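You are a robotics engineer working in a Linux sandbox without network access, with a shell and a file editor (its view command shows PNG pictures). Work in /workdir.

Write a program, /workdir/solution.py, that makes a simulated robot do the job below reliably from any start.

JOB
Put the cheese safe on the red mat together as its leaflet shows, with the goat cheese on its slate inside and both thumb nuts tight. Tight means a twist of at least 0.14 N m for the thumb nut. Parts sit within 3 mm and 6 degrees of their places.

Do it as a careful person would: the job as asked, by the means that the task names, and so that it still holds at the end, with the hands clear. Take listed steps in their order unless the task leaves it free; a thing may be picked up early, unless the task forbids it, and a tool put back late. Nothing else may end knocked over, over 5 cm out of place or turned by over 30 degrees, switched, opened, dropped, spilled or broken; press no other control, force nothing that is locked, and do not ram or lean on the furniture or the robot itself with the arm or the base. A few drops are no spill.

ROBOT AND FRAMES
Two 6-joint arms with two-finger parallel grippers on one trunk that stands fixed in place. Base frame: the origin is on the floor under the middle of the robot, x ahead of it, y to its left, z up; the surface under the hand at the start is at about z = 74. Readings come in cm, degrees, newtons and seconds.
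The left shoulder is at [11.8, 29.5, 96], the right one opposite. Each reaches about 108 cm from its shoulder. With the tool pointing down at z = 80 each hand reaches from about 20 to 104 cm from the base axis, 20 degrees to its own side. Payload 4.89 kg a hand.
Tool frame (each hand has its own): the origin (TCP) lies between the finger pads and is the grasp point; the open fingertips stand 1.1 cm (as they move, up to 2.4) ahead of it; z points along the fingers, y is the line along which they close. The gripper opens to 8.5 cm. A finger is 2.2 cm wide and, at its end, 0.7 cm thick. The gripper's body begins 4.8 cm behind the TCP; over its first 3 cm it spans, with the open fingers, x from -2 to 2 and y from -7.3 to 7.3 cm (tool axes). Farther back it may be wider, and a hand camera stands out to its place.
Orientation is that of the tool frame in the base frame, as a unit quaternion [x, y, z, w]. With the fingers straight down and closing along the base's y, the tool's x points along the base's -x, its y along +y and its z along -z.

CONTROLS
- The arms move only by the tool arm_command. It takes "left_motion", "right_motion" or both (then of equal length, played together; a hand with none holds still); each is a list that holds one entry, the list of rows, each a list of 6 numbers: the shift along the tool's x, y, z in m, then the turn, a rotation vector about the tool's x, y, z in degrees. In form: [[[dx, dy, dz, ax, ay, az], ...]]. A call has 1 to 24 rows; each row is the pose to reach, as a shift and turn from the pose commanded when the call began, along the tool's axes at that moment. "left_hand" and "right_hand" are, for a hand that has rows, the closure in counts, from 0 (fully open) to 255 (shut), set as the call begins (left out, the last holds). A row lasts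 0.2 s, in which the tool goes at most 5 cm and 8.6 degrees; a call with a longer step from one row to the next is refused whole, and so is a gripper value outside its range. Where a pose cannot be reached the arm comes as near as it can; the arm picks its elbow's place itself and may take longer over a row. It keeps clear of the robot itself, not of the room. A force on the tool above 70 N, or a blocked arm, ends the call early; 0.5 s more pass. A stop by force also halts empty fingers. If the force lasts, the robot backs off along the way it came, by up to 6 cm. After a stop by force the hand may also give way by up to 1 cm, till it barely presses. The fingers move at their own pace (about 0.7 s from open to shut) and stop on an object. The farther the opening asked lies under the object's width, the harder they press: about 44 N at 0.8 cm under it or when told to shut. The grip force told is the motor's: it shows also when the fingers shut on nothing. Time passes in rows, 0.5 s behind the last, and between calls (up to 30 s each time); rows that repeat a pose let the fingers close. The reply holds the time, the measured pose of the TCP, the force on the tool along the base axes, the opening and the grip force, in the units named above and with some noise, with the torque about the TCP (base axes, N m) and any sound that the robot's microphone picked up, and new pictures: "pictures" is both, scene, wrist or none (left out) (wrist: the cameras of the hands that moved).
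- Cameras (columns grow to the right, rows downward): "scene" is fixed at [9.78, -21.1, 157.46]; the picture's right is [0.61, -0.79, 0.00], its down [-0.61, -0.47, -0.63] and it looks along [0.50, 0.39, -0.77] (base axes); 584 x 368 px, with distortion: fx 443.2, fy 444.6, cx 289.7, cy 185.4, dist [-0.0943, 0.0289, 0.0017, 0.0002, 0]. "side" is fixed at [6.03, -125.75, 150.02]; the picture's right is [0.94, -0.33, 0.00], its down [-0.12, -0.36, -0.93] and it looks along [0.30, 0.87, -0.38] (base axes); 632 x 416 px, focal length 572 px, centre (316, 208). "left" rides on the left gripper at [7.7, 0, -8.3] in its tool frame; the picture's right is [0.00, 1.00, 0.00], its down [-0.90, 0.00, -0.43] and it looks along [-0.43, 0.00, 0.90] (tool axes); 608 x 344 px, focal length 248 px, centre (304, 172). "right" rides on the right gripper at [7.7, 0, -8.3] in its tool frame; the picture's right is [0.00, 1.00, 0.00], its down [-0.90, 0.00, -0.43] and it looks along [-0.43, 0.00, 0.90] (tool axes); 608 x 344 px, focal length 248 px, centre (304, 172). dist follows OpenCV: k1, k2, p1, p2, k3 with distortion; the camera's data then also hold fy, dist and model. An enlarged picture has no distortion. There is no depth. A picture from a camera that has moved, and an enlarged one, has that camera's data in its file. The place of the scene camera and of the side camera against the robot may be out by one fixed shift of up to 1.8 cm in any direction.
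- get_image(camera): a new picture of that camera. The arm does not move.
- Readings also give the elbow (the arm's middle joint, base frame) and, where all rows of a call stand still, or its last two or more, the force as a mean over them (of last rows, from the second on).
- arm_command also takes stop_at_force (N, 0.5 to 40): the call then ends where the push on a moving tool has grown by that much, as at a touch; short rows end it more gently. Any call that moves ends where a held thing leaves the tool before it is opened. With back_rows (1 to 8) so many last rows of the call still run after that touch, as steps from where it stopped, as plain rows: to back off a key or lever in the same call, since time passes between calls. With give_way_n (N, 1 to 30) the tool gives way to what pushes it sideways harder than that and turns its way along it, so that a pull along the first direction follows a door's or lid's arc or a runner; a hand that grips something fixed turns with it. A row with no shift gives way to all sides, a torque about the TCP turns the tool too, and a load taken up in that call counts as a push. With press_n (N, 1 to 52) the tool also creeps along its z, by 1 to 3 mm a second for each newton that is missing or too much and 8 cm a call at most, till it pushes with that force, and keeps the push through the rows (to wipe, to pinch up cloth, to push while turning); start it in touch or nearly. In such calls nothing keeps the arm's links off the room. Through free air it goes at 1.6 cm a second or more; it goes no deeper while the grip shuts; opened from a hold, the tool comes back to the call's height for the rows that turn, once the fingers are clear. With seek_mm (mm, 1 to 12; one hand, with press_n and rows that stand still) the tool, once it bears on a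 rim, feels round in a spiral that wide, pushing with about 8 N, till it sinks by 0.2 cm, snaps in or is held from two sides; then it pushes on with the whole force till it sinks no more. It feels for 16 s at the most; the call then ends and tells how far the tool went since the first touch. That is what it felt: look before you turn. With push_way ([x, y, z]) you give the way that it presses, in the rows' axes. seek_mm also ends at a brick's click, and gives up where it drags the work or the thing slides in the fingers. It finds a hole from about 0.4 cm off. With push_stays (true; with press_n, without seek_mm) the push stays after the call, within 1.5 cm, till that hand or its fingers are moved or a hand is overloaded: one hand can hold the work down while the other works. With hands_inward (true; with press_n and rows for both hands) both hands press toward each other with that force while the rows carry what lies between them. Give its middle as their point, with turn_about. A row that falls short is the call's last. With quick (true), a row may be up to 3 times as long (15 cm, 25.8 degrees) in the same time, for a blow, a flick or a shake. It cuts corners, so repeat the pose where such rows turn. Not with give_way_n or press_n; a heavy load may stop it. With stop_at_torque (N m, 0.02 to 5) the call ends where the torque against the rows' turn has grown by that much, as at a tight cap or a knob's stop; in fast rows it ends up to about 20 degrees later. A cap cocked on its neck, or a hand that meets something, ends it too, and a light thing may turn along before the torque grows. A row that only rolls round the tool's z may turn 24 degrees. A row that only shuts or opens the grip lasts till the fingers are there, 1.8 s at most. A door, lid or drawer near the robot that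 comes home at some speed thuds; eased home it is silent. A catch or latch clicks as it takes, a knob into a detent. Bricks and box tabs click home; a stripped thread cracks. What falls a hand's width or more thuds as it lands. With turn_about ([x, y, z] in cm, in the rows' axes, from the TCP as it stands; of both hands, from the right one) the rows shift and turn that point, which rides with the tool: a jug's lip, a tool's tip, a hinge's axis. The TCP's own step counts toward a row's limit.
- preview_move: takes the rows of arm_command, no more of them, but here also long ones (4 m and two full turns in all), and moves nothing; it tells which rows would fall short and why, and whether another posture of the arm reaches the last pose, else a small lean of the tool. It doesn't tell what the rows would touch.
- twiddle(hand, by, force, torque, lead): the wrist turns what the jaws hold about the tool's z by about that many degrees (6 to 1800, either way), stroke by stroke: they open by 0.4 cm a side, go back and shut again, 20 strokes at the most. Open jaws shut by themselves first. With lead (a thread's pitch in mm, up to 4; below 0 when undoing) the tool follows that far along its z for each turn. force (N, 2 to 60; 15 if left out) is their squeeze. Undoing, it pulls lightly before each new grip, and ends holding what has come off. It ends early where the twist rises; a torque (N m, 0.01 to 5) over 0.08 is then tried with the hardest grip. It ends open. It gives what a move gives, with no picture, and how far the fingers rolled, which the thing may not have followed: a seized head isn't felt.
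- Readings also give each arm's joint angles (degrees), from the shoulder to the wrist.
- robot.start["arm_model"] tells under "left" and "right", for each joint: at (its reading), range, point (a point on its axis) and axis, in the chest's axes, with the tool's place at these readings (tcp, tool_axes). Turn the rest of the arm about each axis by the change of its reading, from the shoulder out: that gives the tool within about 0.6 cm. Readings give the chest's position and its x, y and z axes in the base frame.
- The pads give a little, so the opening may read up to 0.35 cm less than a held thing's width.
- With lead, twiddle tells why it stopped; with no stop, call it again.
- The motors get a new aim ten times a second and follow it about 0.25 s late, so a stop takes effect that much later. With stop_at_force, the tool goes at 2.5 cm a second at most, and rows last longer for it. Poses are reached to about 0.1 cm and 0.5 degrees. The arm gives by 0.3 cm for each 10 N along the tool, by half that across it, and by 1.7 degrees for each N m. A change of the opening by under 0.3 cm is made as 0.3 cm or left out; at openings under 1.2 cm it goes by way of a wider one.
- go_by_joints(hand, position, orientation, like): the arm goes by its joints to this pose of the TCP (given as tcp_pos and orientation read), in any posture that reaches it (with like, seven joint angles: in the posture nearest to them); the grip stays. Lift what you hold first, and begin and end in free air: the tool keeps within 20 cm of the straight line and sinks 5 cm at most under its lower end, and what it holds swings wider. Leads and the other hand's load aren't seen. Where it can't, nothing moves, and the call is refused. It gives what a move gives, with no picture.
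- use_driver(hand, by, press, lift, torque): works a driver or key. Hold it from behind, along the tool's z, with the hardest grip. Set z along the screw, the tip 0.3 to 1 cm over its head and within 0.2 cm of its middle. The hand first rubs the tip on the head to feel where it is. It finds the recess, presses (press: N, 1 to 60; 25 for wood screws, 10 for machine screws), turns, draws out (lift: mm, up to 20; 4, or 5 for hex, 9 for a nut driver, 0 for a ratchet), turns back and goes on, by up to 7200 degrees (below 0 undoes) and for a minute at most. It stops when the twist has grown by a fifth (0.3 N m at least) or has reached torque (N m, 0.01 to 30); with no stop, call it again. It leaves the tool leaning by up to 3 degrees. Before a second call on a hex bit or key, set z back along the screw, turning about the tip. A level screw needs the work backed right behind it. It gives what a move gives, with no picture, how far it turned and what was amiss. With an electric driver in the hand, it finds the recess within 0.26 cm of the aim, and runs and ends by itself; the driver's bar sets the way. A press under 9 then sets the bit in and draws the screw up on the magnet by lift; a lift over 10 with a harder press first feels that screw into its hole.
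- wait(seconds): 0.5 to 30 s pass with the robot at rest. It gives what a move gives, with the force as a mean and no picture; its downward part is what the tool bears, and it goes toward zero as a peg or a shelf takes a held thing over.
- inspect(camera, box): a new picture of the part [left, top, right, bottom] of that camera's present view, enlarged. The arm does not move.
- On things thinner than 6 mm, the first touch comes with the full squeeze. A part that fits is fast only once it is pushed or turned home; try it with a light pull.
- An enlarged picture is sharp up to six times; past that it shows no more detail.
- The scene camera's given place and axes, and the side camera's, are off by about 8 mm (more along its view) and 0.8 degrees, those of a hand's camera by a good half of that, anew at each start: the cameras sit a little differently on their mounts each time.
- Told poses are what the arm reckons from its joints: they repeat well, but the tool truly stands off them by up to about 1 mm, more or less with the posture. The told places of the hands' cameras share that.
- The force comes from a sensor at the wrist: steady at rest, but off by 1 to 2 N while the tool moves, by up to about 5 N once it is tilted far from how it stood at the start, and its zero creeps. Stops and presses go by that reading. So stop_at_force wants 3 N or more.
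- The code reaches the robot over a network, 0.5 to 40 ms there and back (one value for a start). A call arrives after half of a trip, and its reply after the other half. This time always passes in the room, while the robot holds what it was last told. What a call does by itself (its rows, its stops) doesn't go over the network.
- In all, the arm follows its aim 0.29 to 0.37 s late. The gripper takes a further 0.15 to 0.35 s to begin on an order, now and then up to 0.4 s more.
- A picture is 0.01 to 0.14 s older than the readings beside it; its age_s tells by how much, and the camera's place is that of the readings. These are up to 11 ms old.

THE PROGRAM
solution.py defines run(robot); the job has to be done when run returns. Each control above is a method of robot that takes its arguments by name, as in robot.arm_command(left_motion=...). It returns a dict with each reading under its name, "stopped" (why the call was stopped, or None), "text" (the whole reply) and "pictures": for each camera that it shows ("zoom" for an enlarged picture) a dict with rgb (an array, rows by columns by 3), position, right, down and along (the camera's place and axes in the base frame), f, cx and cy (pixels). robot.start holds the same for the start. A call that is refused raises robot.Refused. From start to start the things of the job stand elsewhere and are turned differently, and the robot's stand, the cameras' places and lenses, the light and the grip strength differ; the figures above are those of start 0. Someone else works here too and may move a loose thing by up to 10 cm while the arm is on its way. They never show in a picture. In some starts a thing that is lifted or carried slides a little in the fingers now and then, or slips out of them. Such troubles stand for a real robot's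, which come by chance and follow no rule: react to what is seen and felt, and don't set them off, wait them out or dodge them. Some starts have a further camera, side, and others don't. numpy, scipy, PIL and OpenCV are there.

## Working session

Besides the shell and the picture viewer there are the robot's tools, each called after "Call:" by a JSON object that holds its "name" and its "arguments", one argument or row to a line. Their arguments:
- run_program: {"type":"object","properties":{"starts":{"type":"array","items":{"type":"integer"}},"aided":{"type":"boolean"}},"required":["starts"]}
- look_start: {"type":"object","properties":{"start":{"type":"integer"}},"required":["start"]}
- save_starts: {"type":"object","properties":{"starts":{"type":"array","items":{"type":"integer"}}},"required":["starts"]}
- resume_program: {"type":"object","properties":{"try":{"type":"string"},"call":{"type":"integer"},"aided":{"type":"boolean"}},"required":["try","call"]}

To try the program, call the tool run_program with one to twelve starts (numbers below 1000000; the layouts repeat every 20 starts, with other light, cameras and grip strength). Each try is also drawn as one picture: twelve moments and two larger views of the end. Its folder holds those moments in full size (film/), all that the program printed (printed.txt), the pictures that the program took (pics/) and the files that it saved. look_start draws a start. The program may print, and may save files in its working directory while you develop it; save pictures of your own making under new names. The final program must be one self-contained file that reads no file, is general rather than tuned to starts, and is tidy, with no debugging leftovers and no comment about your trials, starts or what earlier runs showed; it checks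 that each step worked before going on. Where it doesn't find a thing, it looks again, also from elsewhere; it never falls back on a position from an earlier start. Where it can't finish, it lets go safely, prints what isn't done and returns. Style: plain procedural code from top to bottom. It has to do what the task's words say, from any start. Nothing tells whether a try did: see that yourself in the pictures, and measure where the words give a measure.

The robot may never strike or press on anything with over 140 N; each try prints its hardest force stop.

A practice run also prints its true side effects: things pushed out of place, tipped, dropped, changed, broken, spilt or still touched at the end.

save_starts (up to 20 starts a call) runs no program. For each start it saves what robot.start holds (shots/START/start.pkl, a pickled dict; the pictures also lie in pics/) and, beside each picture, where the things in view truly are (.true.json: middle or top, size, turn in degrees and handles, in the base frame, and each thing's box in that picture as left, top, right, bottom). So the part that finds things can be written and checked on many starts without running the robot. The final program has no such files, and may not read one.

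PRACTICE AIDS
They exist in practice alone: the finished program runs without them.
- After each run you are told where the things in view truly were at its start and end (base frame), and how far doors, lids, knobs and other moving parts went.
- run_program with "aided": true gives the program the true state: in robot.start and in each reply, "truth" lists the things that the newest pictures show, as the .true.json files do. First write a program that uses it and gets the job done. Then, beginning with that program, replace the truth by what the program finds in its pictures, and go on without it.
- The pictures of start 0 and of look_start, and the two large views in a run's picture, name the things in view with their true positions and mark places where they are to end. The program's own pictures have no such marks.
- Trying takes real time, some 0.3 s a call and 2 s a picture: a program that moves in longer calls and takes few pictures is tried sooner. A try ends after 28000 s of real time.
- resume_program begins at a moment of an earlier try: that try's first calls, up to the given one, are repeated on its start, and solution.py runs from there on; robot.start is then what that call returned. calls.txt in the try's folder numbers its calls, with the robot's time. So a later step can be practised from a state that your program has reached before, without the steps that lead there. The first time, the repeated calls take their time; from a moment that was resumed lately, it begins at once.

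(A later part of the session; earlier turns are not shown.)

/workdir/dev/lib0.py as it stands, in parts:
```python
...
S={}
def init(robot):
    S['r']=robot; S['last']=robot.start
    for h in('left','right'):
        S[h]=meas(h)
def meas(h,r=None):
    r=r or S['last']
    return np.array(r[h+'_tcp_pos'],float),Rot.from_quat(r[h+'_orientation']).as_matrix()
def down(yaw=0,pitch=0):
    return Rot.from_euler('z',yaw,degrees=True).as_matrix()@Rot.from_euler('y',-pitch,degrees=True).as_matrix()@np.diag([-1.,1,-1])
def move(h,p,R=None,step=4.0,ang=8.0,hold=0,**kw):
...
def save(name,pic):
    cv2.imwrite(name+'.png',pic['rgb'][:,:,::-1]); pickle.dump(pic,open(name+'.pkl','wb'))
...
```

View /tmp/m.png

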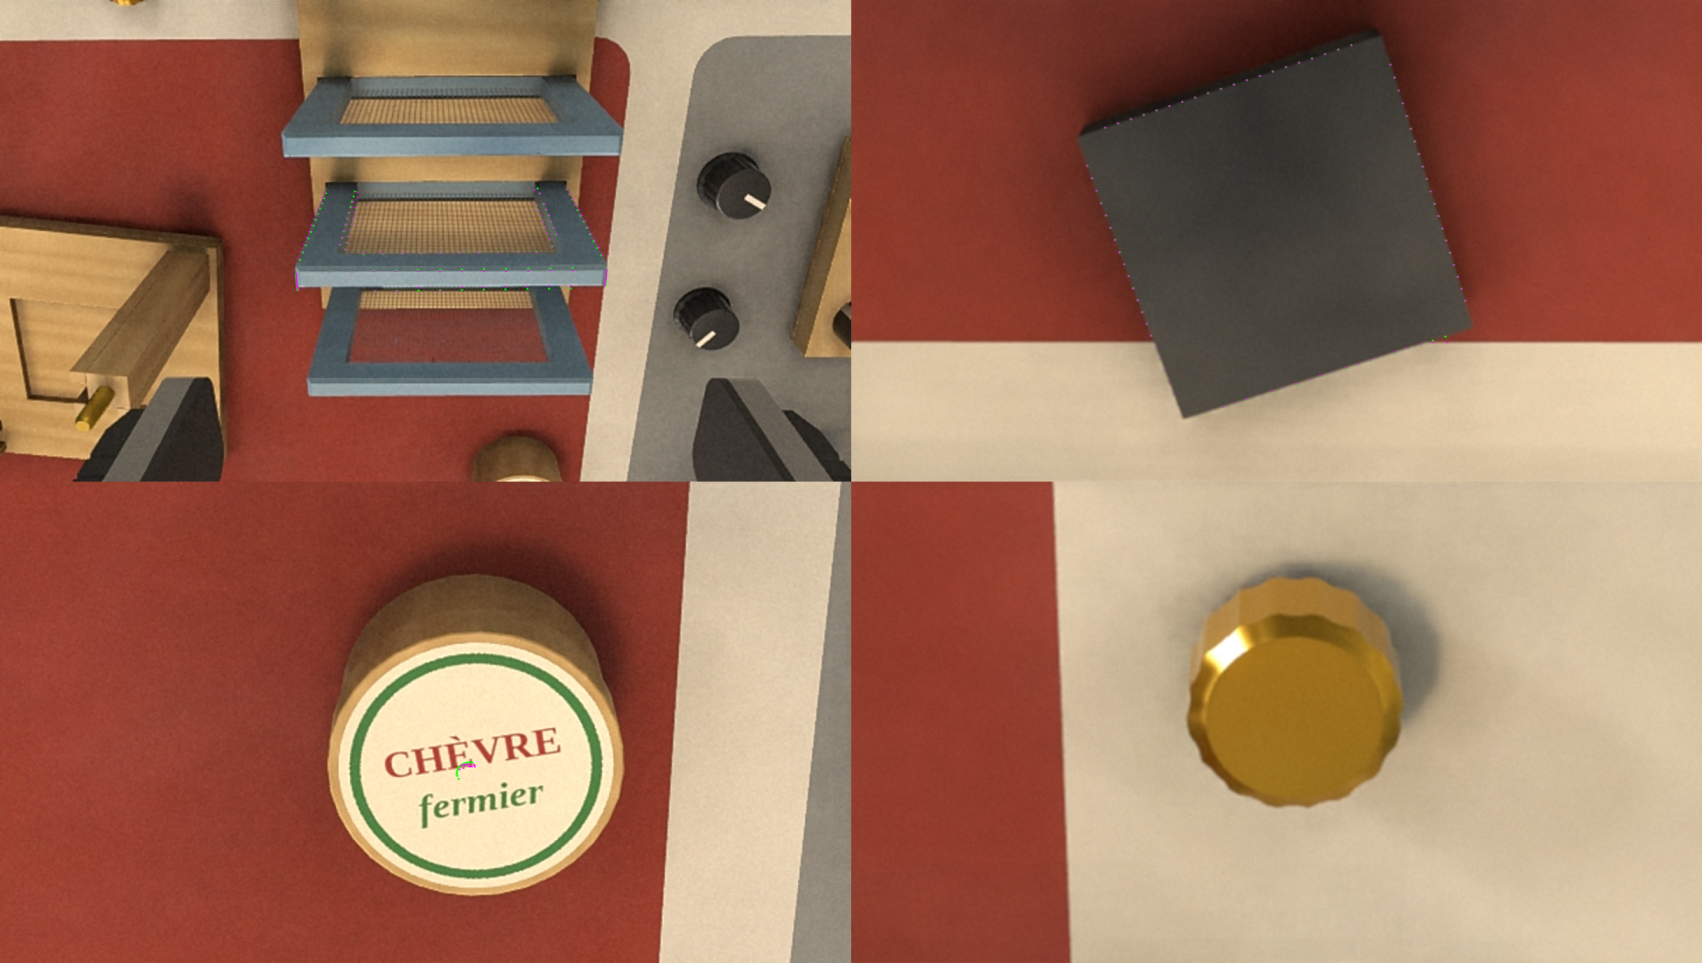

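```bash
cd /workdir; cat dev/lib0.py > solution.py; cat >> solution.py <<'E'
def rel(h,d,n=1,hold=0,rv=(0,0,0),**kw):
    R=meas(h)[1]
    rows=[[*map(float,R.T@np.array(d)*i/n/100),*map(float,R.T@np.array(rv)*i/n)] for i in range(1,n+1)]
    r=S['r'].arm_command(**{h+'_motion':[rows+[rows[-1]]*hold]},**kw); S['last']=r; S[h]=meas(h); return r
def show(tag,h,p0):
    r=S['last']; print(tag,np.round(meas(h)[0]-p0,2),np.round(Rot.from_matrix(meas(h)[1]@down().T).as_rotvec(degrees=True),2),r[h+'_contact_force'],r['time'],r['stopped'])
def run(robot):
    init(robot); h='left'
    r=robot.preview_move(left_motion=[[[-0.2,-0.3,0.1,0,0,0],[-0.45,-0.45,0.1,0,0,0]]]); print(r)
    move('right',[45,-35,105])
    p0=np.array([60,10,95.]); move(h,p0,down(),hold=0); show('arr',h,p0)
    for i in range(3): S['last']=robot.wait(seconds=0.5); show('wait',h,p0)
    for ax in range(3):
        for s in (1,1,1,1,-1,-1,-1,-1):
            rel(h,np.eye(3)[ax]*.03*s,hold=1); show(f'{ax} {s}',h,p0)
    for ax in range(3):
        for s in (1,1,1,-1,-1,-1):
            rel(h,[0,0,0],rv=np.eye(3)[ax]*.15*s,hold=1); show(f'rot {ax} {s}',h,p0)
    for i in range(5):
        rel(h,[0,0,-.5],n=2,hold=0); show('down',h,p0)
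    for i in range(3):
        rel(h,[0,0,.5],n=2,hold=0); show('up',h,p0)
    move(h,[35,15,95],down(),left_hand=255); move(h,[35,15,79]); p0=np.array([35,15,74.])
    r=rel(h,[0,0,-4],n=16,stop_at_force=4); show('touch',h,p0); print(r['text'])
    S['last']=robot.wait(seconds=0.5); show('wait',h,p0)
    r=rel(h,[0,0,0],n=2); show('stay',h,p0)
    r=rel(h,[0,0,.5],n=2); show('up',h,p0)
    r=rel(h,[0,0,-1],n=20,stop_at_force=3); show('touch',h,p0)
    r=rel(h,[0,0,0],n=2); show('stay',h,p0)
    r=rel(h,[0,0,.1],n=2); show('up',h,p0)
    r=rel(h,[0,0,.1],n=2); show('up',h,p0)
    r=rel(h,[0,0,.1],n=2); show('up',h,p0)
    move(h,[35,15,95]); move(h,[59.1,4.7,95],down(-7)); move(h,[59.1,4.7,79])
    p0=np.array([59.1,4.6,74])
    r=rel(h,[0,0,-3],n=20,stop_at_force=3); show('recess',h,p0)
    move(h,[59.1,4.7,95]); move(h,[59.1,4.7,95],down(-7),left_hand=0,hold=4)
    # push the base sideways
    move(h,[59.1-.6,-4.5,95],down(-7),left_hand=255); move(h,[59.1-.6,-4.5,76.8])
    for i in range(8):
        r=rel(h,[0.06,.5,0],n=2,hold=2); show('push',h,p0)
    rel(h,[0,-2,0],n=2); rel(h,[0,0,20],n=6)
E
```

```text
(no output)
```

Call:
{"name": "run_program", "arguments": {
  "starts": [0],
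  "aided": true
}}

```text
start 0: the program ran to its end; ended at 112 s after 85 calls; force stops 0; side effects: none; picture: runs/005_start0/film.png
truly, at the start (base frame, cm): cheese safe frame middle [59.1, 4.6, 79.7], turned -97.0 degrees; cheese slate middle [72.5, 7.5, 74.6], turned 19.0 degrees; goat cheese box middle [67.3, 25.4, 75.4], turned 100.0 degrees; gauze panel middle [42.4, 21.6, 78.7], turned -90.0 degrees; gauze panel middle [46.6, 21.6, 78.7], turned -90.0 degrees; gauze panel middle [50.8, 21.6, 78.7], turned -90.0 degrees; gauze panel middle [55.0, 21.6, 78.7], turned -90.0 degrees; cheese safe roof middle [39.5, -4.3, 75.6], turned -142.0 degrees; thumb nut middle [42.5, 10.0, 74.8], turned 132.0 degrees; thumb nut middle [71.2, -3.4, 74.8], turned 21.0 degrees; small valve middle [51.0, 40.0, 77.7], turned -125.0 degrees; small valve middle [57.0, 40.0, 77.7], turned -40.0 degrees; valve amplifier middle [57.5, 55.0, 78.3], turned -90.0 degrees; short valve holder middle [54.0, 40.0, 74.8], turned -90.0 degrees; control knob middle [51.0, 33.7, 74.9], turned -30.0 degrees; transformer cover middle [68.0, 38.5, 76.3], turned -90.0 degrees
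truly, at the end (base frame, cm): cheese safe frame middle [59.3, 6.3, 79.7], turned -96.0 degrees; cheese slate middle [72.5, 7.5, 74.6], turned 19.0 degrees; goat cheese box middle [67.3, 25.4, 75.4], turned 100.0 degrees; gauze panel middle [42.4, 21.6, 78.7], turned -90.0 degrees; gauze panel middle [46.6, 21.6, 78.7], turned -90.0 degrees; gauze panel middle [50.8, 21.6, 78.7], turned -90.0 degrees; gauze panel middle [55.0, 21.6, 78.7], turned -90.0 degrees; cheese safe roof middle [39.5, -4.3, 75.6], turned -142.0 degrees; thumb nut middle [42.5, 10.0, 74.8], turned 132.0 degrees; thumb nut middle [71.2, -3.4, 74.8], turned 21.0 degrees; grinding cone middle [52.0, -35.0, 74.9], turned -90.0 degrees; grinder spring middle [54.0, -28.5, 75.0], turned -90.0 degrees; grinder body middle [64.0, -33.5, 78.3], turned -90.0 degrees; grinder spindle middle [57.0, -45.0, 80.7], turned -90.0 degrees; leaflet middle [89.1, 3.0, 87.3], turned -91.0 degrees; panel holder middle [48.7, 21.6, 74.8], turned -90.0 degrees
pose now lies on the row's line, as far along as the tool got
time: 71.2
left_tcp_pos: [35.02, 15.16, 76.4]
left_orientation: [0.002, 1.0, 0.0, 0.0]
left_contact_force: [0.5, 0.0, 0.4]
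left_ft_torque: [-0.03, 0.03, 0.02]
left_opening: 0.0
left_gripper_force: 35.4
left_joint angles: [22.9, 16.4, 0.0, 140.8, 157.3, 90.0, 22.7]
left_elbow: [16.8, 36.68, 136.8]
right_tcp_pos: [45.0, -35.0, 104.94]
right_orientation: [0.0, 1.0, 0.0, 0.0]
right_contact_force: [-0.3, 0.3, 0.1]
right_ft_torque: [-0.03, -0.03, 0.01]
right_opening: 8.53
right_gripper_force: 0.0
right_joint angles: [-9.6, -15.2, 0.0, 116.8, 101.6, 90.0, -9.6]
right_elbow: [-4.9, -39.5, 136.99]
left joints allow a turn about the tool's z of: [190.0, -150.0]
chest position: [0.0, 0.02, 96.02]
chest axes: [[1.0, 0.0, 0.0], [0.0, 1.0, 0.0], [0.0, 0.0, 1.0]]
stopped in row 13 (left hand): the force on the tool changed by as much as was asked; the commanded pose now lies on the row's line, as far along as the tool got
wait [0.01 0.17 2.4 ] [ 0.    0.   -0.23] [0.4, 0.7, -0.2] 72.2 None
stay [0.01 0.17 2.4 ] [ 0.    0.   -0.23] [0.5, 0.8, -0.2] 73.3 None
up [0.03 0.17 2.86] [ 0.    0.   -0.23] [0.1, 0.0, -0.8] 74.4 None
touch [0.   0.17 2.42] [ 0.    0.   -0.23] [0.2, 0.4, -0.2] 77.4 stopped in row 13 (left hand): the force on the tool changed by as much as was asked; the commanded pose now lies on the row's line, as far along as the tool got
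stay [0.   0.17 2.42] [ 0.    0.   -0.23] [0.1, 0.0, -0.3] 78.5 None
up [0.01 0.18 2.51] [ 0.    0.   -0.23] [0.2, 0.4, 0.0] 79.7 None
up [0.   0.17 2.61] [ 0.    0.   -0.23] [0.0, 0.4, -0.8] 80.8 None
up [0.01 0.17 2.72] [ 0.    0.   -0.23] [0.2, 0.5, -0.5] 81.9 None
recess [0.01 0.06 3.2 ] [ 0.23  0.   -7.11] [0.1, 0.5, 0.8] 90.7 stopped in row 14 (left hand): the force on the tool changed by as much as was asked; the commanded pose now lies on the row's line, as far along as the tool got
push [-0.59 -8.6   2.83] [ 0.    0.11 -7.  ] [-0.1, -0.1, 0.0] 98.7 None
push [-0.52 -8.09  2.83] [ 0.    0.11 -7.  ] [0.3, 0.1, -0.2] 100.2 None
push [-0.47 -7.6   2.82] [ 0.    0.11 -7.  ] [0.4, 0.1, -0.3] 101.7 None
push [-0.4  -7.17  2.92] [-0.11  0.11 -7.  ] [-0.2, -2.7, 1.6] 103.2 None
push [-0.3  -6.65  3.02] [-0.11  0.11 -7.11] [-1.4, -1.8, 3.0] 104.8 None
push [-0.19 -6.23  3.05] [ 0.11 -0.11 -7.22] [-0.1, -4.4, 4.3] 106.3 None
push [-0.2  -5.73  3.07] [ 0.34 -0.34 -7.34] [-0.7, -4.5, 4.1] 107.8 None
push [-0.13 -5.26  3.06] [ 0.34 -0.34 -7.34] [-0.5, -4.5, 4.6] 109.3 None
```

```bash
cd /workdir; head -62 runs/005_start0/printed.txt | cut -c1-700
```

```text
{'stopped': None, 'text': 'left hand would fall short: row 2 (row 2: joint 3 at its end (1 is at the shoulder); short by 9.8 cm and 0.0 degrees; no clear posture reaches the last pose from here)', 'left hand would fall short': 'row 2 (row 2: joint 3 at its end (1 is at the shoulder); short by 9.8 cm and 0.0 degrees; no clear posture reaches the last pose from here)', 'truth': [{'name': 'cheese safe frame', 'centre': [59.1, 4.6, 79.7], 'size': [12.8, 12.8, 11.4], 'yaw': -97.0, 'tilt': 0, 'foot_top_z': [74.0, 85.4]}, {'name': 'cheese slate', 'centre': [72.5, 7.5, 74.6], 'size': [5.6, 5.6, 1.3], 'yaw': 19.0, 'tilt': 0, 'foot_top_z':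 [74.0, 75.3]}, {'name': 'goat cheese box', 'centre': [67.3, 25
arr [-0.04 -0.03 -0.02] [0.11 0.   0.23] [0.6, 0.1, -0.2] 5.5 None
wait [-0.04  0.01 -0.02] [ 0.   -0.11  0.23] [0.6, 0.1, -0.4] 6.5 None
wait [-0.04  0.01 -0.02] [0.   0.   0.23] [0.2, 0.4, -0.1] 7.5 None
wait [-0.04  0.01 -0.02] [0.   0.   0.23] [0.2, 0.4, -0.6] 8.5 None
0 1 [-0.04  0.01 -0.02] [0.   0.   0.23] [0.0, 0.3, -0.2] 9.6 None
0 1 [-0.04  0.01 -0.02] [0.   0.   0.23] [0.4, 0.1, -0.3] 10.7 None
0 1 [ 0.09 -0.03 -0.02] [0.   0.   0.23] [-0.1, 0.1, -0.2] 11.8 None
0 1 [ 0.09 -0.03 -0.02] [ 0.   -0.11  0.23] [-0.1, 0.4, -0.1] 12.9 None
0 -1 [ 0.09 -0.03 -0.02] [0.   0.   0.23] [0.4, 0.5, -0.6] 14.1 None
0 -1 [ 0.09 -0.03 -0.02] [0.   0.   0.23] [0.2, 0.2, -0.6] 15.2 None
0 -1 [ 0.    0.   -0.02] [0.   0.   0.23] [-0.4, 0.2, -0.5] 16.4 None
0 -1 [-0.02 -0.02 -0.01] [0.   0.   0.23] [-0.2, 0.2, -0.5] 17.5 None
1 1 [-0.02 -0.02 -0.01] [0.   0.   0.23] [0.1, 0.2, 0.0] 18.6 None
1 1 [-0.02 -0.02 -0.01] [0.   0.   0.23] [0.1, 0.5, -0.7] 19.8 None
1 1 [-0.04  0.07 -0.04] [ 0.   -0.11  0.23] [-0.4, 0.1, -0.8] 20.9 None
1 1 [-0.04  0.07 -0.04] [0.   0.   0.23] [0.2, 0.4, -0.6] 22.0 None
1 -1 [-0.04  0.07 -0.04] [0.   0.   0.23] [0.2, 0.4, -0.2] 23.1 None
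1 -1 [-0.04  0.07 -0.04] [0.   0.   0.23] [-0.1, 0.1, -0.2] 24.2 None
1 -1 [-0.04  0.07 -0.04] [0.   0.   0.23] [0.1, 0.2, -0.1] 25.3 None
1 -1 [ 0.01 -0.02 -0.01] [0.   0.   0.23] [0.3, 0.2, -0.5] 26.5 None
2 1 [ 0.01 -0.01 -0.01] [0.   0.   0.23] [0.1, 0.2, -0.5] 27.6 None
2 1 [ 0.01 -0.01  0.07] [ 0.   -0.11  0.23] [0.2, 0.5, -0.6] 28.7 None
2 1 [ 0.01 -0.01  0.07] [0.   0.   0.23] [0.0, 0.5, -0.3] 29.8 None
2 1 [ 0.01 -0.01  0.07] [0.   0.   0.23] [0.0, 0.6, -0.3] 30.9 None
2 -1 [ 0.01 -0.01  0.07] [0.   0.   0.23] [0.2, 0.4, -0.4] 32.0 None
2 -1 [ 0.01 -0.01  0.07] [0.   0.   0.23] [0.0, 0.6, -0.1] 33.1 None
2 -1 [ 0.01 -0.01  0.07] [0.   0.   0.23] [0.4, 0.2, -0.5] 34.3 None
2 -1 [ 0.    0.   -0.03] [0.   0.   0.23] [-0.1, 0.1, -0.6] 35.4 None
rot 0 1 [ 0.    0.   -0.02] [0.   0.   0.23] [-0.4, 0.0, -0.2] 36.5 None
rot 0 1 [ 0.    0.   -0.02] [0.   0.   0.23] [0.1, 0.5, -0.4] 37.6 None
rot 0 1 [ 0.   -0.02 -0.02] [ 0.69 -0.11  0.23] [0.0, 0.3, -0.1] 38.7 None
rot 0 -1 [ 0.   -0.02 -0.02] [ 0.69 -0.11  0.23] [0.1, 0.4, -0.2] 39.8 None
rot 0 -1 [ 0.   -0.01 -0.02] [ 0.   -0.11  0.23] [0.0, 0.1, -0.1] 41.0 None
rot 0 -1 [ 0.   -0.01 -0.02] [ 0.   -0.11  0.23] [0.1, -0.1, -0.9] 42.1 None
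rot 1 1 [ 0.   -0.01 -0.02] [ 0.   -0.11  0.23] [0.1, -0.1, -0.6] 43.2 None
rot 1 1 [ 0.   -0.01 -0.02] [ 0.   -0.11  0.23] [0.0, 0.2, -0.6] 44.3 None
rot 1 1 [ 0.01 -0.01 -0.01] [0.11 0.69 0.23] [-0.1, -0.1, 0.1] 45.4 None
rot 1 -1 [ 0.01 -0.01 -0.02] [0.11 0.57 0.23] [0.0, 0.1, 0.1] 46.5 None
rot 1 -1 [ 0.   -0.01 -0.02] [ 0.   -0.11  0.23] [0.1, 0.1, -0.1] 47.6 None
rot 1 -1 [ 0.   -0.01 -0.02] [ 0.   -0.11  0.23] [0.0, 0.3, -0.3] 48.8 None
rot 2 1 [ 0.   -0.01 -0.02] [ 0.   -0.11  0.23] [-0.2, 0.0, -0.6] 49.9 None
rot 2 1 [ 0.   -0.01 -0.02] [ 0.   -0.11  0.23] [0.2, 0.1, -0.1] 51.0 None
rot 2 1 [ 0.   -0.01 -0.02] [ 0.   -0.11  0.23] [0.3, 0.1, -0.1] 52.1 None
rot 2 -1 [ 0.   -0.01 -0.02] [ 0.   -0.11  0.23] [0.3, 0.3, -0.5] 53.2 None
rot 2 -1 [ 0.   -0.01 -0.02] [ 0.   -0.11  0.23] [0.2, -0.1, -0.4] 54.3 None
rot 2 -1 [ 0.   -0.01 -0.01] [ 0.   -0.11  0.23] [0.1, 0.1, 0.0] 55.4 None
down [ 0.01 -0.02 -0.48] [0.   0.   0.23] [0.1, 0.3, -0.3] 56.6 None
down [ 0.01 -0.02 -0.96] [ 0.   -0.11  0.23] [0.1, 0.4, 0.0] 57.7 None
down [ 0.01 -0.01 -1.47] [ 0.   -0.11  0.23] [0.2, 0.1, 0.0] 58.8 None
down [-0.01 -0.01 -2.02] [0.   0.   0.23] [0.1, 0.4, -0.3] 59.9 None
down [ 0.   -0.01 -2.48] [ 0.   -0.11  0.23] [0.1, 0.4, -0.3] 61.0 None
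up [-0.02  0.01 -1.99] [ 0.   -0.11  0.23] [0.0, -0.1, -0.1] 62.1 None
up [-0.01 -0.01 -1.54] [ 0.   -0.11  0.23] [0.1, -0.1, -1.0] 63.2 None
up [-0.02 -0.01 -1.04] [ 0.   -0.11  0.23] [-0.1, 0.0, -1.0] 64.4 None
touch [0.02 0.16 2.4 ] [ 0.    0.   -0.23] [0.5, 0.0, 0.4] 71.2 stopped in row 13 (left hand): the force on the tool changed by as much as was asked; the commanded pose now lies on the row's line, as far along as the tool got
time: 71.2
left_tcp_pos: [35.02, 15.16, 76.4]
left_orientation: [0.002, 1.0, 0.0, 0.0]
left_contact_force: [0.5, 0.0, 0.4]
left_ft_torque: [-0.03, 0.03, 0.02]
left_opening: 0.0
```

```bash
cd /workdir; cat dev/lib0.py > solution.py; cat >> solution.py <<'E'
M=np.c_[[0,1,0],[-0.9023,0,-0.4311],[-0.4311,0,0.9023]]
def rows(h,offs,**kw):
    # offs: list of (d, rv) world offsets from the base pose B
    p0,R0=S[h]; out=[]
    for d,rv in offs:
        q=S['B'][0]+d; Q=Rot.from_rotvec(rv,degrees=True).as_matrix()@S['B'][1]
        out.append([*map(float,R0.T@(q-p0)/100),*map(float,Rot.from_matrix(R0.T@Q).as_rotvec(degrees=True))])
    S[h]=(q,Q)
    r=S['r'].arm_command(**{h+'_motion':[out]},pictures='wrist',**kw); S['last']=r
    c=r['pictures'][h]; Rt=np.c_[c['right'],c['down'],c['along']]@M.T
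    return np.r_[meas(h)[0]-q,c['position']-Rt@[7.7,0,-8.3]-q,Rot.from_matrix(Rt@Q.T).as_rotvec(degrees=True)].round(3)
def run(robot):
    np.set_printoptions(suppress=True,linewidth=200)
    init(robot); h='left'
    S[h]=(S[h][0],down())
    move('right',[45,-35,105])
    p0=np.array([60,10,95.]); move(h,p0,down(30),hold=0); S['B']=S[h]
    z=np.zeros(3); rng=np.random.default_rng(0)
    print('arr',rows(h,[(z,z)]*2))
    for i in range(8): print('rotx',i*.15,rows(h,[(z,[i*.15,0,0])]*2))
    for name,away,arot,hold in [('up.3',[0,0,.3],z,3),('up.3',[0,0,.3],z,1),('up1',[0,0,1],z,3),('up.15',[0,0,.15],z,3),('rot2',z,[0,0,2],3),('up.4 rot1',[0,0,.4],[0,0,1],3)]:
        for k in range(4):
            d=rng.normal(size=3)*.05; rv=rng.normal(size=3)*.2
            print(name,hold,rows(h,[(d+away,rv+arot)]*hold+[(d,rv)]*hold))
E
```

```text
(no output)
```

Call:
{"name": "run_program", "arguments": {
  "starts": [0],
  "aided": true
}}

```text
start 0: the program ran to its end; ended at 59 s after 35 calls; force stops 0; side effects: none; picture: runs/006_start0/film.png
truly, at the start (base frame, cm): cheese safe frame middle [59.1, 4.6, 79.7], turned -97.0 degrees; cheese slate middle [72.5, 7.5, 74.6], turned 19.0 degrees; goat cheese box middle [67.3, 25.4, 75.4], turned 100.0 degrees; gauze panel middle [42.4, 21.6, 78.7], turned -90.0 degrees; gauze panel middle [46.6, 21.6, 78.7], turned -90.0 degrees; gauze panel middle [50.8, 21.6, 78.7], turned -90.0 degrees; gauze panel middle [55.0, 21.6, 78.7], turned -90.0 degrees; cheese safe roof middle [39.5, -4.3, 75.6], turned -142.0 degrees; thumb nut middle [42.5, 10.0, 74.8], turned 132.0 degrees; thumb nut middle [71.2, -3.4, 74.8], turned 21.0 degrees; small valve middle [51.0, 40.0, 77.7], turned -125.0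 degrees; small valve middle [57.0, 40.0, 77.7], turned -40.0 degrees; valve amplifier middle [57.5, 55.0, 78.3], turned -90.0 degrees; short valve holder middle [54.0, 40.0, 74.8], turned -90.0 degrees; control knob middle [51.0, 33.7, 74.9], turned -30.0 degrees; transformer cover middle [68.0, 38.5, 76.3], turned -90.0 degrees
truly, at the end (base frame, cm): cheese safe frame middle [59.1, 4.6, 79.7], turned -97.0 degrees; cheese slate middle [72.5, 7.5, 74.6], turned 19.0 degrees; goat cheese box middle [67.3, 25.4, 75.4], turned 100.0 degrees; gauze panel middle [42.4, 21.6, 78.7], turned -90.0 degrees; gauze panel middle [46.6, 21.6, 78.7], turned -90.0 degrees; gauze panel middle [50.8, 21.6, 78.7], turned -90.0 degrees; gauze panel middle [55.0, 21.6, 78.7], turned -90.0 degrees; cheese safe roof middle [39.5, -4.3, 75.6], turned -142.0 degrees; thumb nut middle [42.5, 10.0, 74.8], turned 132.0 degrees; thumb nut middle [71.2, -3.4, 74.8], turned 21.0 degrees; panel holder middle [48.7, 21.6, 74.8], turned -90.0 degrees; grinding cone middle [52.0, -35.0, 74.9], turned -90.0 degrees; control knob middle [57.5, 33.7, 74.9], turned -130.0 degrees; leaflet middle [89.1, 3.0, 87.3], turned -91.0 degrees; grinder spring middle [54.0, -28.5, 75.0], turned -90.0 degrees; control knob middle [51.0, 33.7, 74.9], turned -30.0 degrees
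arr [ 0.1    0.03  -0.05   0.036  0.042 -0.048 -0.06  -0.225  0.086]
rotx 0.0 [ 0.1    0.03  -0.05   0.036  0.042 -0.048 -0.054 -0.224  0.084]
rotx 0.15 [ 0.1    0.03  -0.05   0.036  0.042 -0.048 -0.204 -0.224  0.084]
rotx 0.3 [ 0.11   0.02  -0.03   0.061  0.022 -0.024  0.053  0.074  0.093]
rotx 0.44999999999999996 [ 0.12   0.03  -0.03   0.061  0.031 -0.026 -0.105  0.075  0.096]
rotx 0.6 [ 0.11   0.03  -0.03   0.061  0.031 -0.026 -0.255  0.076  0.095]
rotx 0.75 [ 0.12   0.03  -0.03   0.061  0.031 -0.026 -0.405  0.075  0.096]
rotx 0.8999999999999999 [ 0.12   0.01  -0.03   0.044  0.018 -0.008  0.133 -0.004  0.083]
rotx 1.05 [ 0.12   0.01  -0.03   0.044  0.018 -0.009 -0.023 -0.004  0.082]
up.3 3 [ 0.074  0.027 -0.032  0.028  0.028 -0.05  -0.079 -0.115  0.019]
up.3 3 [ 0.115  0.003 -0.005  0.068  0.015 -0.043  0.195 -0.091  0.086]
up.3 3 [ 0.066  0.021 -0.008  0.049  0.042  0.013  0.09  -0.1    0.145]
up.3 3 [ 0.069  0.068  0.016  0.066  0.063 -0.028 -0.313 -0.11   0.022]
up.3 1 [ 0.095  0.065  0.027  0.091  0.07  -0.018  0.143 -0.145  0.049]
up.3 1 [ 0.1    0.03  -0.002  0.073  0.024 -0.012 -0.153 -0.241  0.009]
up.3 1 [ 0.083  0.016  0.001  0.072  0.028 -0.017 -0.351  0.031  0.29 ]
up.3 1 [ 0.163  0.051 -0.003  0.1    0.062  0.013  0.085  0.197  0.198]
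up1 3 [ 0.13   0.024 -0.048  0.085  0.05  -0.062 -0.117  0.173  0.451]
up1 3 [ 0.054  0.04  -0.011  0.026  0.052 -0.022 -0.201  0.032  0.23 ]
up1 3 [ 0.082  0.028 -0.027  0.063  0.03  -0.017  0.053 -0.261  0.13 ]
up1 3 [ 0.121  0.014 -0.012  0.076  0.041 -0.038  0.082  0.184 -0.058]
up.15 3 [0.08  0.031 0.019 0.018 0.057 0.01  0.061 0.094 0.204]
up.15 3 [ 0.138  0.04  -0.009  0.099  0.059 -0.018 -0.069  0.038  0.107]
up.15 3 [ 0.124  0.028 -0.049  0.075  0.046 -0.045 -0.162 -0.256  0.039]
up.15 3 [ 0.084 -0.019  0.012  0.049  0.005  0.011 -0.065 -0.074  0.19 ]
rot2 3 [ 0.112  0.019 -0.023  0.068  0.034 -0.054  0.072 -0.126  0.191]
rot2 3 [ 0.118  0.044 -0.044  0.088  0.052 -0.063  0.052  0.111  0.37 ]
rot2 3 [ 0.133  0.101 -0.001  0.079  0.102  0.019 -0.23  -0.014  0.491]
rot2 3 [0.125 0.088 0.019 0.071 0.103 0.011 0.062 0.113 0.244]
up.4 rot1 3 [ 0.121  0.008 -0.054  0.09   0.018 -0.024  0.086 -0.005  0.062]
up.4 rot1 3 [ 0.111  0.067 -0.052  0.072  0.057 -0.062 -0.014  0.172  0.138]
up.4 rot1 3 [ 0.092  0.054  0.001  0.065  0.055 -0.008 -0.025 -0.008  0.16 ]
up.4 rot1 3 [ 0.068  0.049 -0.027  0.044  0.101 -0.023  0.1    0.177  0.316]
```

```bash
cd /workdir; cat runs/006_start0/printed.txt
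```

```text
arr [ 0.1    0.03  -0.05   0.036  0.042 -0.048 -0.06  -0.225  0.086]
rotx 0.0 [ 0.1    0.03  -0.05   0.036  0.042 -0.048 -0.054 -0.224  0.084]
rotx 0.15 [ 0.1    0.03  -0.05   0.036  0.042 -0.048 -0.204 -0.224  0.084]
rotx 0.3 [ 0.11   0.02  -0.03   0.061  0.022 -0.024  0.053  0.074  0.093]
rotx 0.44999999999999996 [ 0.12   0.03  -0.03   0.061  0.031 -0.026 -0.105  0.075  0.096]
rotx 0.6 [ 0.11   0.03  -0.03   0.061  0.031 -0.026 -0.255  0.076  0.095]
rotx 0.75 [ 0.12   0.03  -0.03   0.061  0.031 -0.026 -0.405  0.075  0.096]
rotx 0.8999999999999999 [ 0.12   0.01  -0.03   0.044  0.018 -0.008  0.133 -0.004  0.083]
rotx 1.05 [ 0.12   0.01  -0.03   0.044  0.018 -0.009 -0.023 -0.004  0.082]
up.3 3 [ 0.074  0.027 -0.032  0.028  0.028 -0.05  -0.079 -0.115  0.019]
up.3 3 [ 0.115  0.003 -0.005  0.068  0.015 -0.043  0.195 -0.091  0.086]
up.3 3 [ 0.066  0.021 -0.008  0.049  0.042  0.013  0.09  -0.1    0.145]
up.3 3 [ 0.069  0.068  0.016  0.066  0.063 -0.028 -0.313 -0.11   0.022]
up.3 1 [ 0.095  0.065  0.027  0.091  0.07  -0.018  0.143 -0.145  0.049]
up.3 1 [ 0.1    0.03  -0.002  0.073  0.024 -0.012 -0.153 -0.241  0.009]
up.3 1 [ 0.083  0.016  0.001  0.072  0.028 -0.017 -0.351  0.031  0.29 ]
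up.3 1 [ 0.163  0.051 -0.003  0.1    0.062  0.013  0.085  0.197  0.198]
up1 3 [ 0.13   0.024 -0.048  0.085  0.05  -0.062 -0.117  0.173  0.451]
up1 3 [ 0.054  0.04  -0.011  0.026  0.052 -0.022 -0.201  0.032  0.23 ]
up1 3 [ 0.082  0.028 -0.027  0.063  0.03  -0.017  0.053 -0.261  0.13 ]
up1 3 [ 0.121  0.014 -0.012  0.076  0.041 -0.038  0.082  0.184 -0.058]
up.15 3 [0.08  0.031 0.019 0.018 0.057 0.01  0.061 0.094 0.204]
up.15 3 [ 0.138  0.04  -0.009  0.099  0.059 -0.018 -0.069  0.038  0.107]
up.15 3 [ 0.124  0.028 -0.049  0.075  0.046 -0.045 -0.162 -0.256  0.039]
up.15 3 [ 0.084 -0.019  0.012  0.049  0.005  0.011 -0.065 -0.074  0.19 ]
rot2 3 [ 0.112  0.019 -0.023  0.068  0.034 -0.054  0.072 -0.126  0.191]
rot2 3 [ 0.118  0.044 -0.044  0.088  0.052 -0.063  0.052  0.111  0.37 ]
rot2 3 [ 0.133  0.101 -0.001  0.079  0.102  0.019 -0.23  -0.014  0.491]
rot2 3 [0.125 0.088 0.019 0.071 0.103 0.011 0.062 0.113 0.244]
up.4 rot1 3 [ 0.121  0.008 -0.054  0.09   0.018 -0.024  0.086 -0.005  0.062]
up.4 rot1 3 [ 0.111  0.067 -0.052  0.072  0.057 -0.062 -0.014  0.172  0.138]
up.4 rot1 3 [ 0.092  0.054  0.001  0.065  0.055 -0.008 -0.025 -0.008  0.16 ]
up.4 rot1 3 [ 0.068  0.049 -0.027  0.044  0.101 -0.023  0.1    0.177  0.316]
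```

```bash
cd /workdir; python3 - <<'E'
s=open('solution.py').read()
s=s[:s.index("    print('arr'")]
s=s.replace("return np.r_[meas(h)[0]-q,c['position']-Rt@[7.7,0,-8.3]-q,Rot.from_matrix(Rt@Q.T).as_rotvec(degrees=True)].round(3)",
"q,Q=S['B']; return np.r_[meas(h)[0]-q,c['position']-Rt@[7.7,0,-8.3]-q,Rot.from_matrix(Rt@Q.T).as_rotvec(degrees=True)].round(3)")
s=s.replace("down(30)","down(0)")
s+='''    prev=None
    def log(tag,v):
        nonlocal prev
        if prev is None or abs(v-prev).max()>0.012: print(tag,v)
        prev=v
    for i in [*range(0,18),*range(18,-1,-1)]: log(f'x {i*.02:.2f}',rows(h,[(np.array([i*.02,0,0]),z)]*2))
    for i in [*range(0,18),*range(18,-1,-1)]: log(f'rx {i*.1:.2f}',rows(h,[(z,[i*.1,0,0])]*2))
    for i in range(0,14): print(f'ry {i*.1:.2f} with bob',rows(h,[(np.array([0,0,.5]),[0,i*.1,0])]*2+[(z,[0,i*.1,0])]*2))
    for i in range(0,6): print(f'same',rows(h,[(np.array([0,0,.5]),[0,0,0])]*2+[(z,[0,0,0])]*2))
    for i in range(0,8): print(f'down',rows(h,[(np.array([0,0,-i*.33]),[0,0,0])]*2))
'''
open('solution.py','w').write(s)
E
```

```text
(no output)
```

Call:
{"name": "run_program", "arguments": {
  "starts": [0]
}}

```text
start 0: the program ran to its end; ended at 128 s after 104 calls; force stops 0; side effects: none; picture: runs/007_start0/film.png
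truly, at the start (base frame, cm): cheese safe frame middle [59.1, 4.6, 79.7], turned -97.0 degrees; cheese slate middle [72.5, 7.5, 74.6], turned 19.0 degrees; goat cheese box middle [67.3, 25.4, 75.4], turned 100.0 degrees; gauze panel middle [42.4, 21.6, 78.7], turned -90.0 degrees; gauze panel middle [46.6, 21.6, 78.7], turned -90.0 degrees; gauze panel middle [50.8, 21.6, 78.7], turned -90.0 degrees; gauze panel middle [55.0, 21.6, 78.7], turned -90.0 degrees; cheese safe roof middle [39.5, -4.3, 75.6], turned -142.0 degrees; thumb nut middle [42.5, 10.0, 74.8], turned 132.0 degrees; thumb nut middle [71.2, -3.4, 74.8], turned 21.0 degrees; small valve middle [51.0, 40.0, 77.7], turned -125.0 degrees; small valve middle [57.0, 40.0, 77.7], turned -40.0 degrees; valve amplifier middle [57.5, 55.0, 78.3], turned -90.0 degrees; short valve holder middle [54.0, 40.0, 74.8], turned -90.0 degrees; control knob middle [51.0, 33.7, 74.9], turned -30.0 degrees; transformer cover middle [68.0, 38.5, 76.3], turned -90.0 degrees
truly, at the end (base frame, cm): cheese safe frame middle [59.1, 4.6, 79.7], turned -97.0 degrees; cheese slate middle [72.5, 7.5, 74.6], turned 19.0 degrees; goat cheese box middle [67.3, 25.4, 75.4], turned 100.0 degrees; gauze panel middle [42.4, 21.6, 78.7], turned -90.0 degrees; gauze panel middle [46.6, 21.6, 78.7], turned -90.0 degrees; gauze panel middle [50.8, 21.6, 78.7], turned -90.0 degrees; gauze panel middle [55.0, 21.6, 78.7], turned -90.0 degrees; cheese safe roof middle [39.5, -4.3, 75.6], turned -142.0 degrees; thumb nut middle [42.5, 10.0, 74.8], turned 132.0 degrees; thumb nut middle [71.2, -3.4, 74.8], turned 21.0 degrees; panel holder middle [48.7, 21.6, 74.8], turned -90.0 degrees; control knob middle [57.5, 33.7, 74.9], turned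 -130.0 degrees; leaflet middle [89.1, 3.0, 87.3], turned -91.0 degrees; grinding cone middle [52.0, -35.0, 74.9], turned -90.0 degrees; control knob middle [51.0, 33.7, 74.9], turned -30.0 degrees; grinder spring middle [54.0, -28.5, 75.0], turned -90.0 degrees
 0.048  0.026 -0.006  1.777  0.081  0.213]
rx 1.40 [ 0.08   0.01  -0.02   0.044  0.036 -0.015  1.37  -0.237  0.205]
rx 1.10 [ 0.08   0.02  -0.02   0.046  0.021 -0.01   1.056  0.162  0.206]
rx 0.80 [ 0.08   0.02  -0.02   0.022  0.017 -0.029  0.674 -0.154  0.217]
rx 0.20 [ 0.09   0.03  -0.01   0.038  0.05  -0.038  0.358  0.291  0.213]
rx 0.10 [ 0.08   0.04  -0.02   0.015  0.05  -0.005 -0.041 -0.038  0.198]
ry 0.00 with bob [ 0.08   0.03  -0.01   0.025  0.042 -0.006 -0.029 -0.031  0.195]
ry 0.10 with bob [ 0.08   0.03  -0.02   0.016  0.042 -0.016 -0.032 -0.036  0.195]
ry 0.20 with bob [ 0.07   0.02  -0.04   0.015  0.032 -0.026 -0.029 -0.033  0.198]
ry 0.30 with bob [ 0.08   0.02   0.02   0.016  0.031  0.024 -0.035 -0.036  0.194]
ry 0.40 with bob [0.08  0.01  0.01  0.049 0.028 0.013 0.017 0.349 0.193]
ry 0.50 with bob [ 0.08   0.    -0.01   0.049  0.028 -0.007  0.013  0.349  0.199]
ry 0.60 with bob [ 0.07   0.    -0.04   0.039  0.028 -0.037  0.013  0.349  0.199]
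ry 0.70 with bob [ 0.07   0.    -0.02   0.039  0.018 -0.017  0.013  0.349  0.199]
ry 0.80 with bob [ 0.12   0.05   0.02   0.078  0.047  0.008 -0.279  0.766  0.207]
ry 0.90 with bob [0.13  0.04  0.02  0.078 0.072 0.003 0.1   1.033 0.209]
ry 1.00 with bob [0.13  0.04  0.02  0.078 0.072 0.013 0.097 1.033 0.209]
ry 1.10 with bob [ 0.11   0.04  -0.03   0.059  0.072 -0.038  0.097  1.035  0.209]
ry 1.20 with bob [0.1   0.03  0.02  0.048 0.072 0.013 0.097 1.033 0.209]
ry 1.30 with bob [ 0.1    0.03  -0.01   0.049  0.072 -0.018  0.097  1.035  0.209]
same [ 0.04   0.05   0.02   0.002  0.059  0.011 -0.063 -0.082  0.209]
same [ 0.04   0.05   0.01   0.001  0.048  0.011 -0.068 -0.077  0.208]
same [ 0.05   0.05  -0.06   0.008  0.047 -0.033 -0.072 -0.056  0.212]
same [ 0.06   0.02   0.01   0.008  0.022  0.018 -0.045 -0.059  0.213]
same [ 0.05   0.01   0.    -0.002  0.022  0.008 -0.045 -0.059  0.213]
same [ 0.08   0.05  -0.03   0.04   0.06  -0.041 -0.055 -0.069  0.213]
down [ 0.08   0.05  -0.02   0.041  0.06  -0.03  -0.057 -0.074  0.213]
down [ 0.08   0.03  -0.32   0.041  0.038 -0.34  -0.063 -0.076  0.2  ]
down [ 0.08   0.04  -0.63   0.05   0.075 -0.62  -0.051 -0.072  0.236]
down [ 0.1    0.05  -1.     0.055  0.039 -0.996 -0.074 -0.102  0.218]
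down [ 0.1    0.05  -1.3    0.022  0.042 -1.319 -0.056 -0.082  0.22 ]
down [ 0.08   0.03  -1.67   0.04   0.05  -1.67  -0.055 -0.072  0.213]
down [ 0.09   0.03  -1.98   0.02   0.041 -1.981 -0.059 -0.069  0.218]
down [ 0.11   0.05  -2.35   0.05   0.041 -2.341 -0.063 -0.069  0.224]
```

```bash
cd /workdir; cat runs/007_start0/printed.txt
```

```text
x 0.00 [ 0.1    0.01  -0.01   0.045  0.022 -0.005 -0.03  -0.038  0.201]
x 0.04 [ 0.17   0.06  -0.02   0.143  0.096 -0.016 -0.021 -0.027  0.215]
x 0.12 [ 0.24  -0.03  -0.01   0.195 -0.016 -0.005 -0.025 -0.038  0.206]
x 0.16 [ 0.29   0.06   0.02   0.265  0.065 -0.016 -0.032 -0.031  0.222]
x 0.28 [ 0.4    0.02  -0.01   0.365  0.035 -0.006 -0.041 -0.031  0.234]
x 0.36 [ 0.47   0.05   0.01   0.434  0.103  0.024 -0.035 -0.026  0.206]
x 0.32 [ 0.42   0.01   0.01   0.366  0.053  0.006 -0.025 -0.044  0.205]
x 0.24 [ 0.34  -0.01   0.01   0.295  0.004 -0.016 -0.022 -0.031  0.203]
x 0.20 [ 0.3    0.04   0.     0.265  0.055 -0.016 -0.024 -0.031  0.208]
x 0.10 [ 0.23   0.03  -0.03   0.175  0.043 -0.045 -0.027 -0.038  0.196]
x 0.02 [ 0.15  -0.04  -0.04   0.084  0.004 -0.046 -0.022 -0.032  0.203]
x 0.00 [ 0.08   0.05  -0.03   0.043  0.056 -0.035 -0.018 -0.028  0.215]
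rx 0.40 [ 0.08   0.03  -0.02   0.029  0.065  0.003  0.397  0.279  0.205]
rx 0.50 [ 0.08   0.03  -0.02   0.031  0.063 -0.007  0.385  0.274  0.205]
rx 0.60 [ 0.08   0.03  -0.02   0.04   0.048 -0.03   0.685 -0.143  0.218]
rx 1.00 [ 0.08   0.02  -0.02   0.03   0.024 -0.025  1.072  0.2    0.213]
rx 1.40 [ 0.08   0.01  -0.02   0.022  0.026 -0.027  1.355 -0.227  0.22 ]
rx 1.60 [ 0.07   0.01  -0.02   0.05   0.03  -0.005  1.731  0.069  0.218]
rx 1.70 [ 0.08   0.01  -0.02   0.048  0.026 -0.006  1.777  0.081  0.213]
rx 1.40 [ 0.08   0.01  -0.02   0.044  0.036 -0.015  1.37  -0.237  0.205]
rx 1.10 [ 0.08   0.02  -0.02   0.046  0.021 -0.01   1.056  0.162  0.206]
rx 0.80 [ 0.08   0.02  -0.02   0.022  0.017 -0.029  0.674 -0.154  0.217]
rx 0.20 [ 0.09   0.03  -0.01   0.038  0.05  -0.038  0.358  0.291  0.213]
rx 0.10 [ 0.08   0.04  -0.02   0.015  0.05  -0.005 -0.041 -0.038  0.198]
ry 0.00 with bob [ 0.08   0.03  -0.01   0.025  0.042 -0.006 -0.029 -0.031  0.195]
ry 0.10 with bob [ 0.08   0.03  -0.02   0.016  0.042 -0.016 -0.032 -0.036  0.195]
ry 0.20 with bob [ 0.07   0.02  -0.04   0.015  0.032 -0.026 -0.029 -0.033  0.198]
ry 0.30 with bob [ 0.08   0.02   0.02   0.016  0.031  0.024 -0.035 -0.036  0.194]
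ry 0.40 with bob [0.08  0.01  0.01  0.049 0.028 0.013 0.017 0.349 0.193]
ry 0.50 with bob [ 0.08   0.    -0.01   0.049  0.028 -0.007  0.013  0.349  0.199]
ry 0.60 with bob [ 0.07   0.    -0.04   0.039  0.028 -0.037  0.013  0.349  0.199]
ry 0.70 with bob [ 0.07   0.    -0.02   0.039  0.018 -0.017  0.013  0.349  0.199]
ry 0.80 with bob [ 0.12   0.05   0.02   0.078  0.047  0.008 -0.279  0.766  0.207]
ry 0.90 with bob [0.13  0.04  0.02  0.078 0.072 0.003 0.1   1.033 0.209]
ry 1.00 with bob [0.13  0.04  0.02  0.078 0.072 0.013 0.097 1.033 0.209]
ry 1.10 with bob [ 0.11   0.04  -0.03   0.059  0.072 -0.038  0.097  1.035  0.209]
ry 1.20 with bob [0.1   0.03  0.02  0.048 0.072 0.013 0.097 1.033 0.209]
ry 1.30 with bob [ 0.1    0.03  -0.01   0.049  0.072 -0.018  0.097  1.035  0.209]
same [ 0.04   0.05   0.02   0.002  0.059  0.011 -0.063 -0.082  0.209]
same [ 0.04   0.05   0.01   0.001  0.048  0.011 -0.068 -0.077  0.208]
same [ 0.05   0.05  -0.06   0.008  0.047 -0.033 -0.072 -0.056  0.212]
same [ 0.06   0.02   0.01   0.008  0.022  0.018 -0.045 -0.059  0.213]
same [ 0.05   0.01   0.    -0.002  0.022  0.008 -0.045 -0.059  0.213]
same [ 0.08   0.05  -0.03   0.04   0.06  -0.041 -0.055 -0.069  0.213]
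down [ 0.08   0.05  -0.02   0.041  0.06  -0.03  -0.057 -0.074  0.213]
down [ 0.08   0.03  -0.32   0.041  0.038 -0.34  -0.063 -0.076  0.2  ]
down [ 0.08   0.04  -0.63   0.05   0.075 -0.62  -0.051 -0.072  0.236]
down [ 0.1    0.05  -1.     0.055  0.039 -0.996 -0.074 -0.102  0.218]
down [ 0.1    0.05  -1.3    0.022  0.042 -1.319 -0.056 -0.082  0.22 ]
down [ 0.08   0.03  -1.67   0.04   0.05  -1.67  -0.055 -0.072  0.213]
down [ 0.09   0.03  -1.98   0.02   0.041 -1.981 -0.059 -0.069  0.218]
down [ 0.11   0.05  -2.35   0.05   0.041 -2.341 -0.063 -0.069  0.224]
```

```bash
cd /workdir; cat dev/lib0.py > solution.py; cat >> solution.py <<'E'
def run(robot):
    init(robot); h='left'
    S[h]=(S[h][0],down())
    move('right',[45,-35,105])
    p0=np.array([60,10,95.]); move(h,p0,down(0),hold=0)
    rng=np.random.default_rng(0); out=[]
    cur=np.zeros(3)
    for scale in (0.1,0.25,0.6,1.5):
        for i in range(40):
            d=rng.uniform(-1,1,3)*scale
            r=move(h,p0+d,step=10,hold=2)
            out.append([scale,*d,*(meas(h)[0]-p0),*r[h+'_joint angles']])
    np.save('q.npy',out)
E
```

```text
(no output)
```

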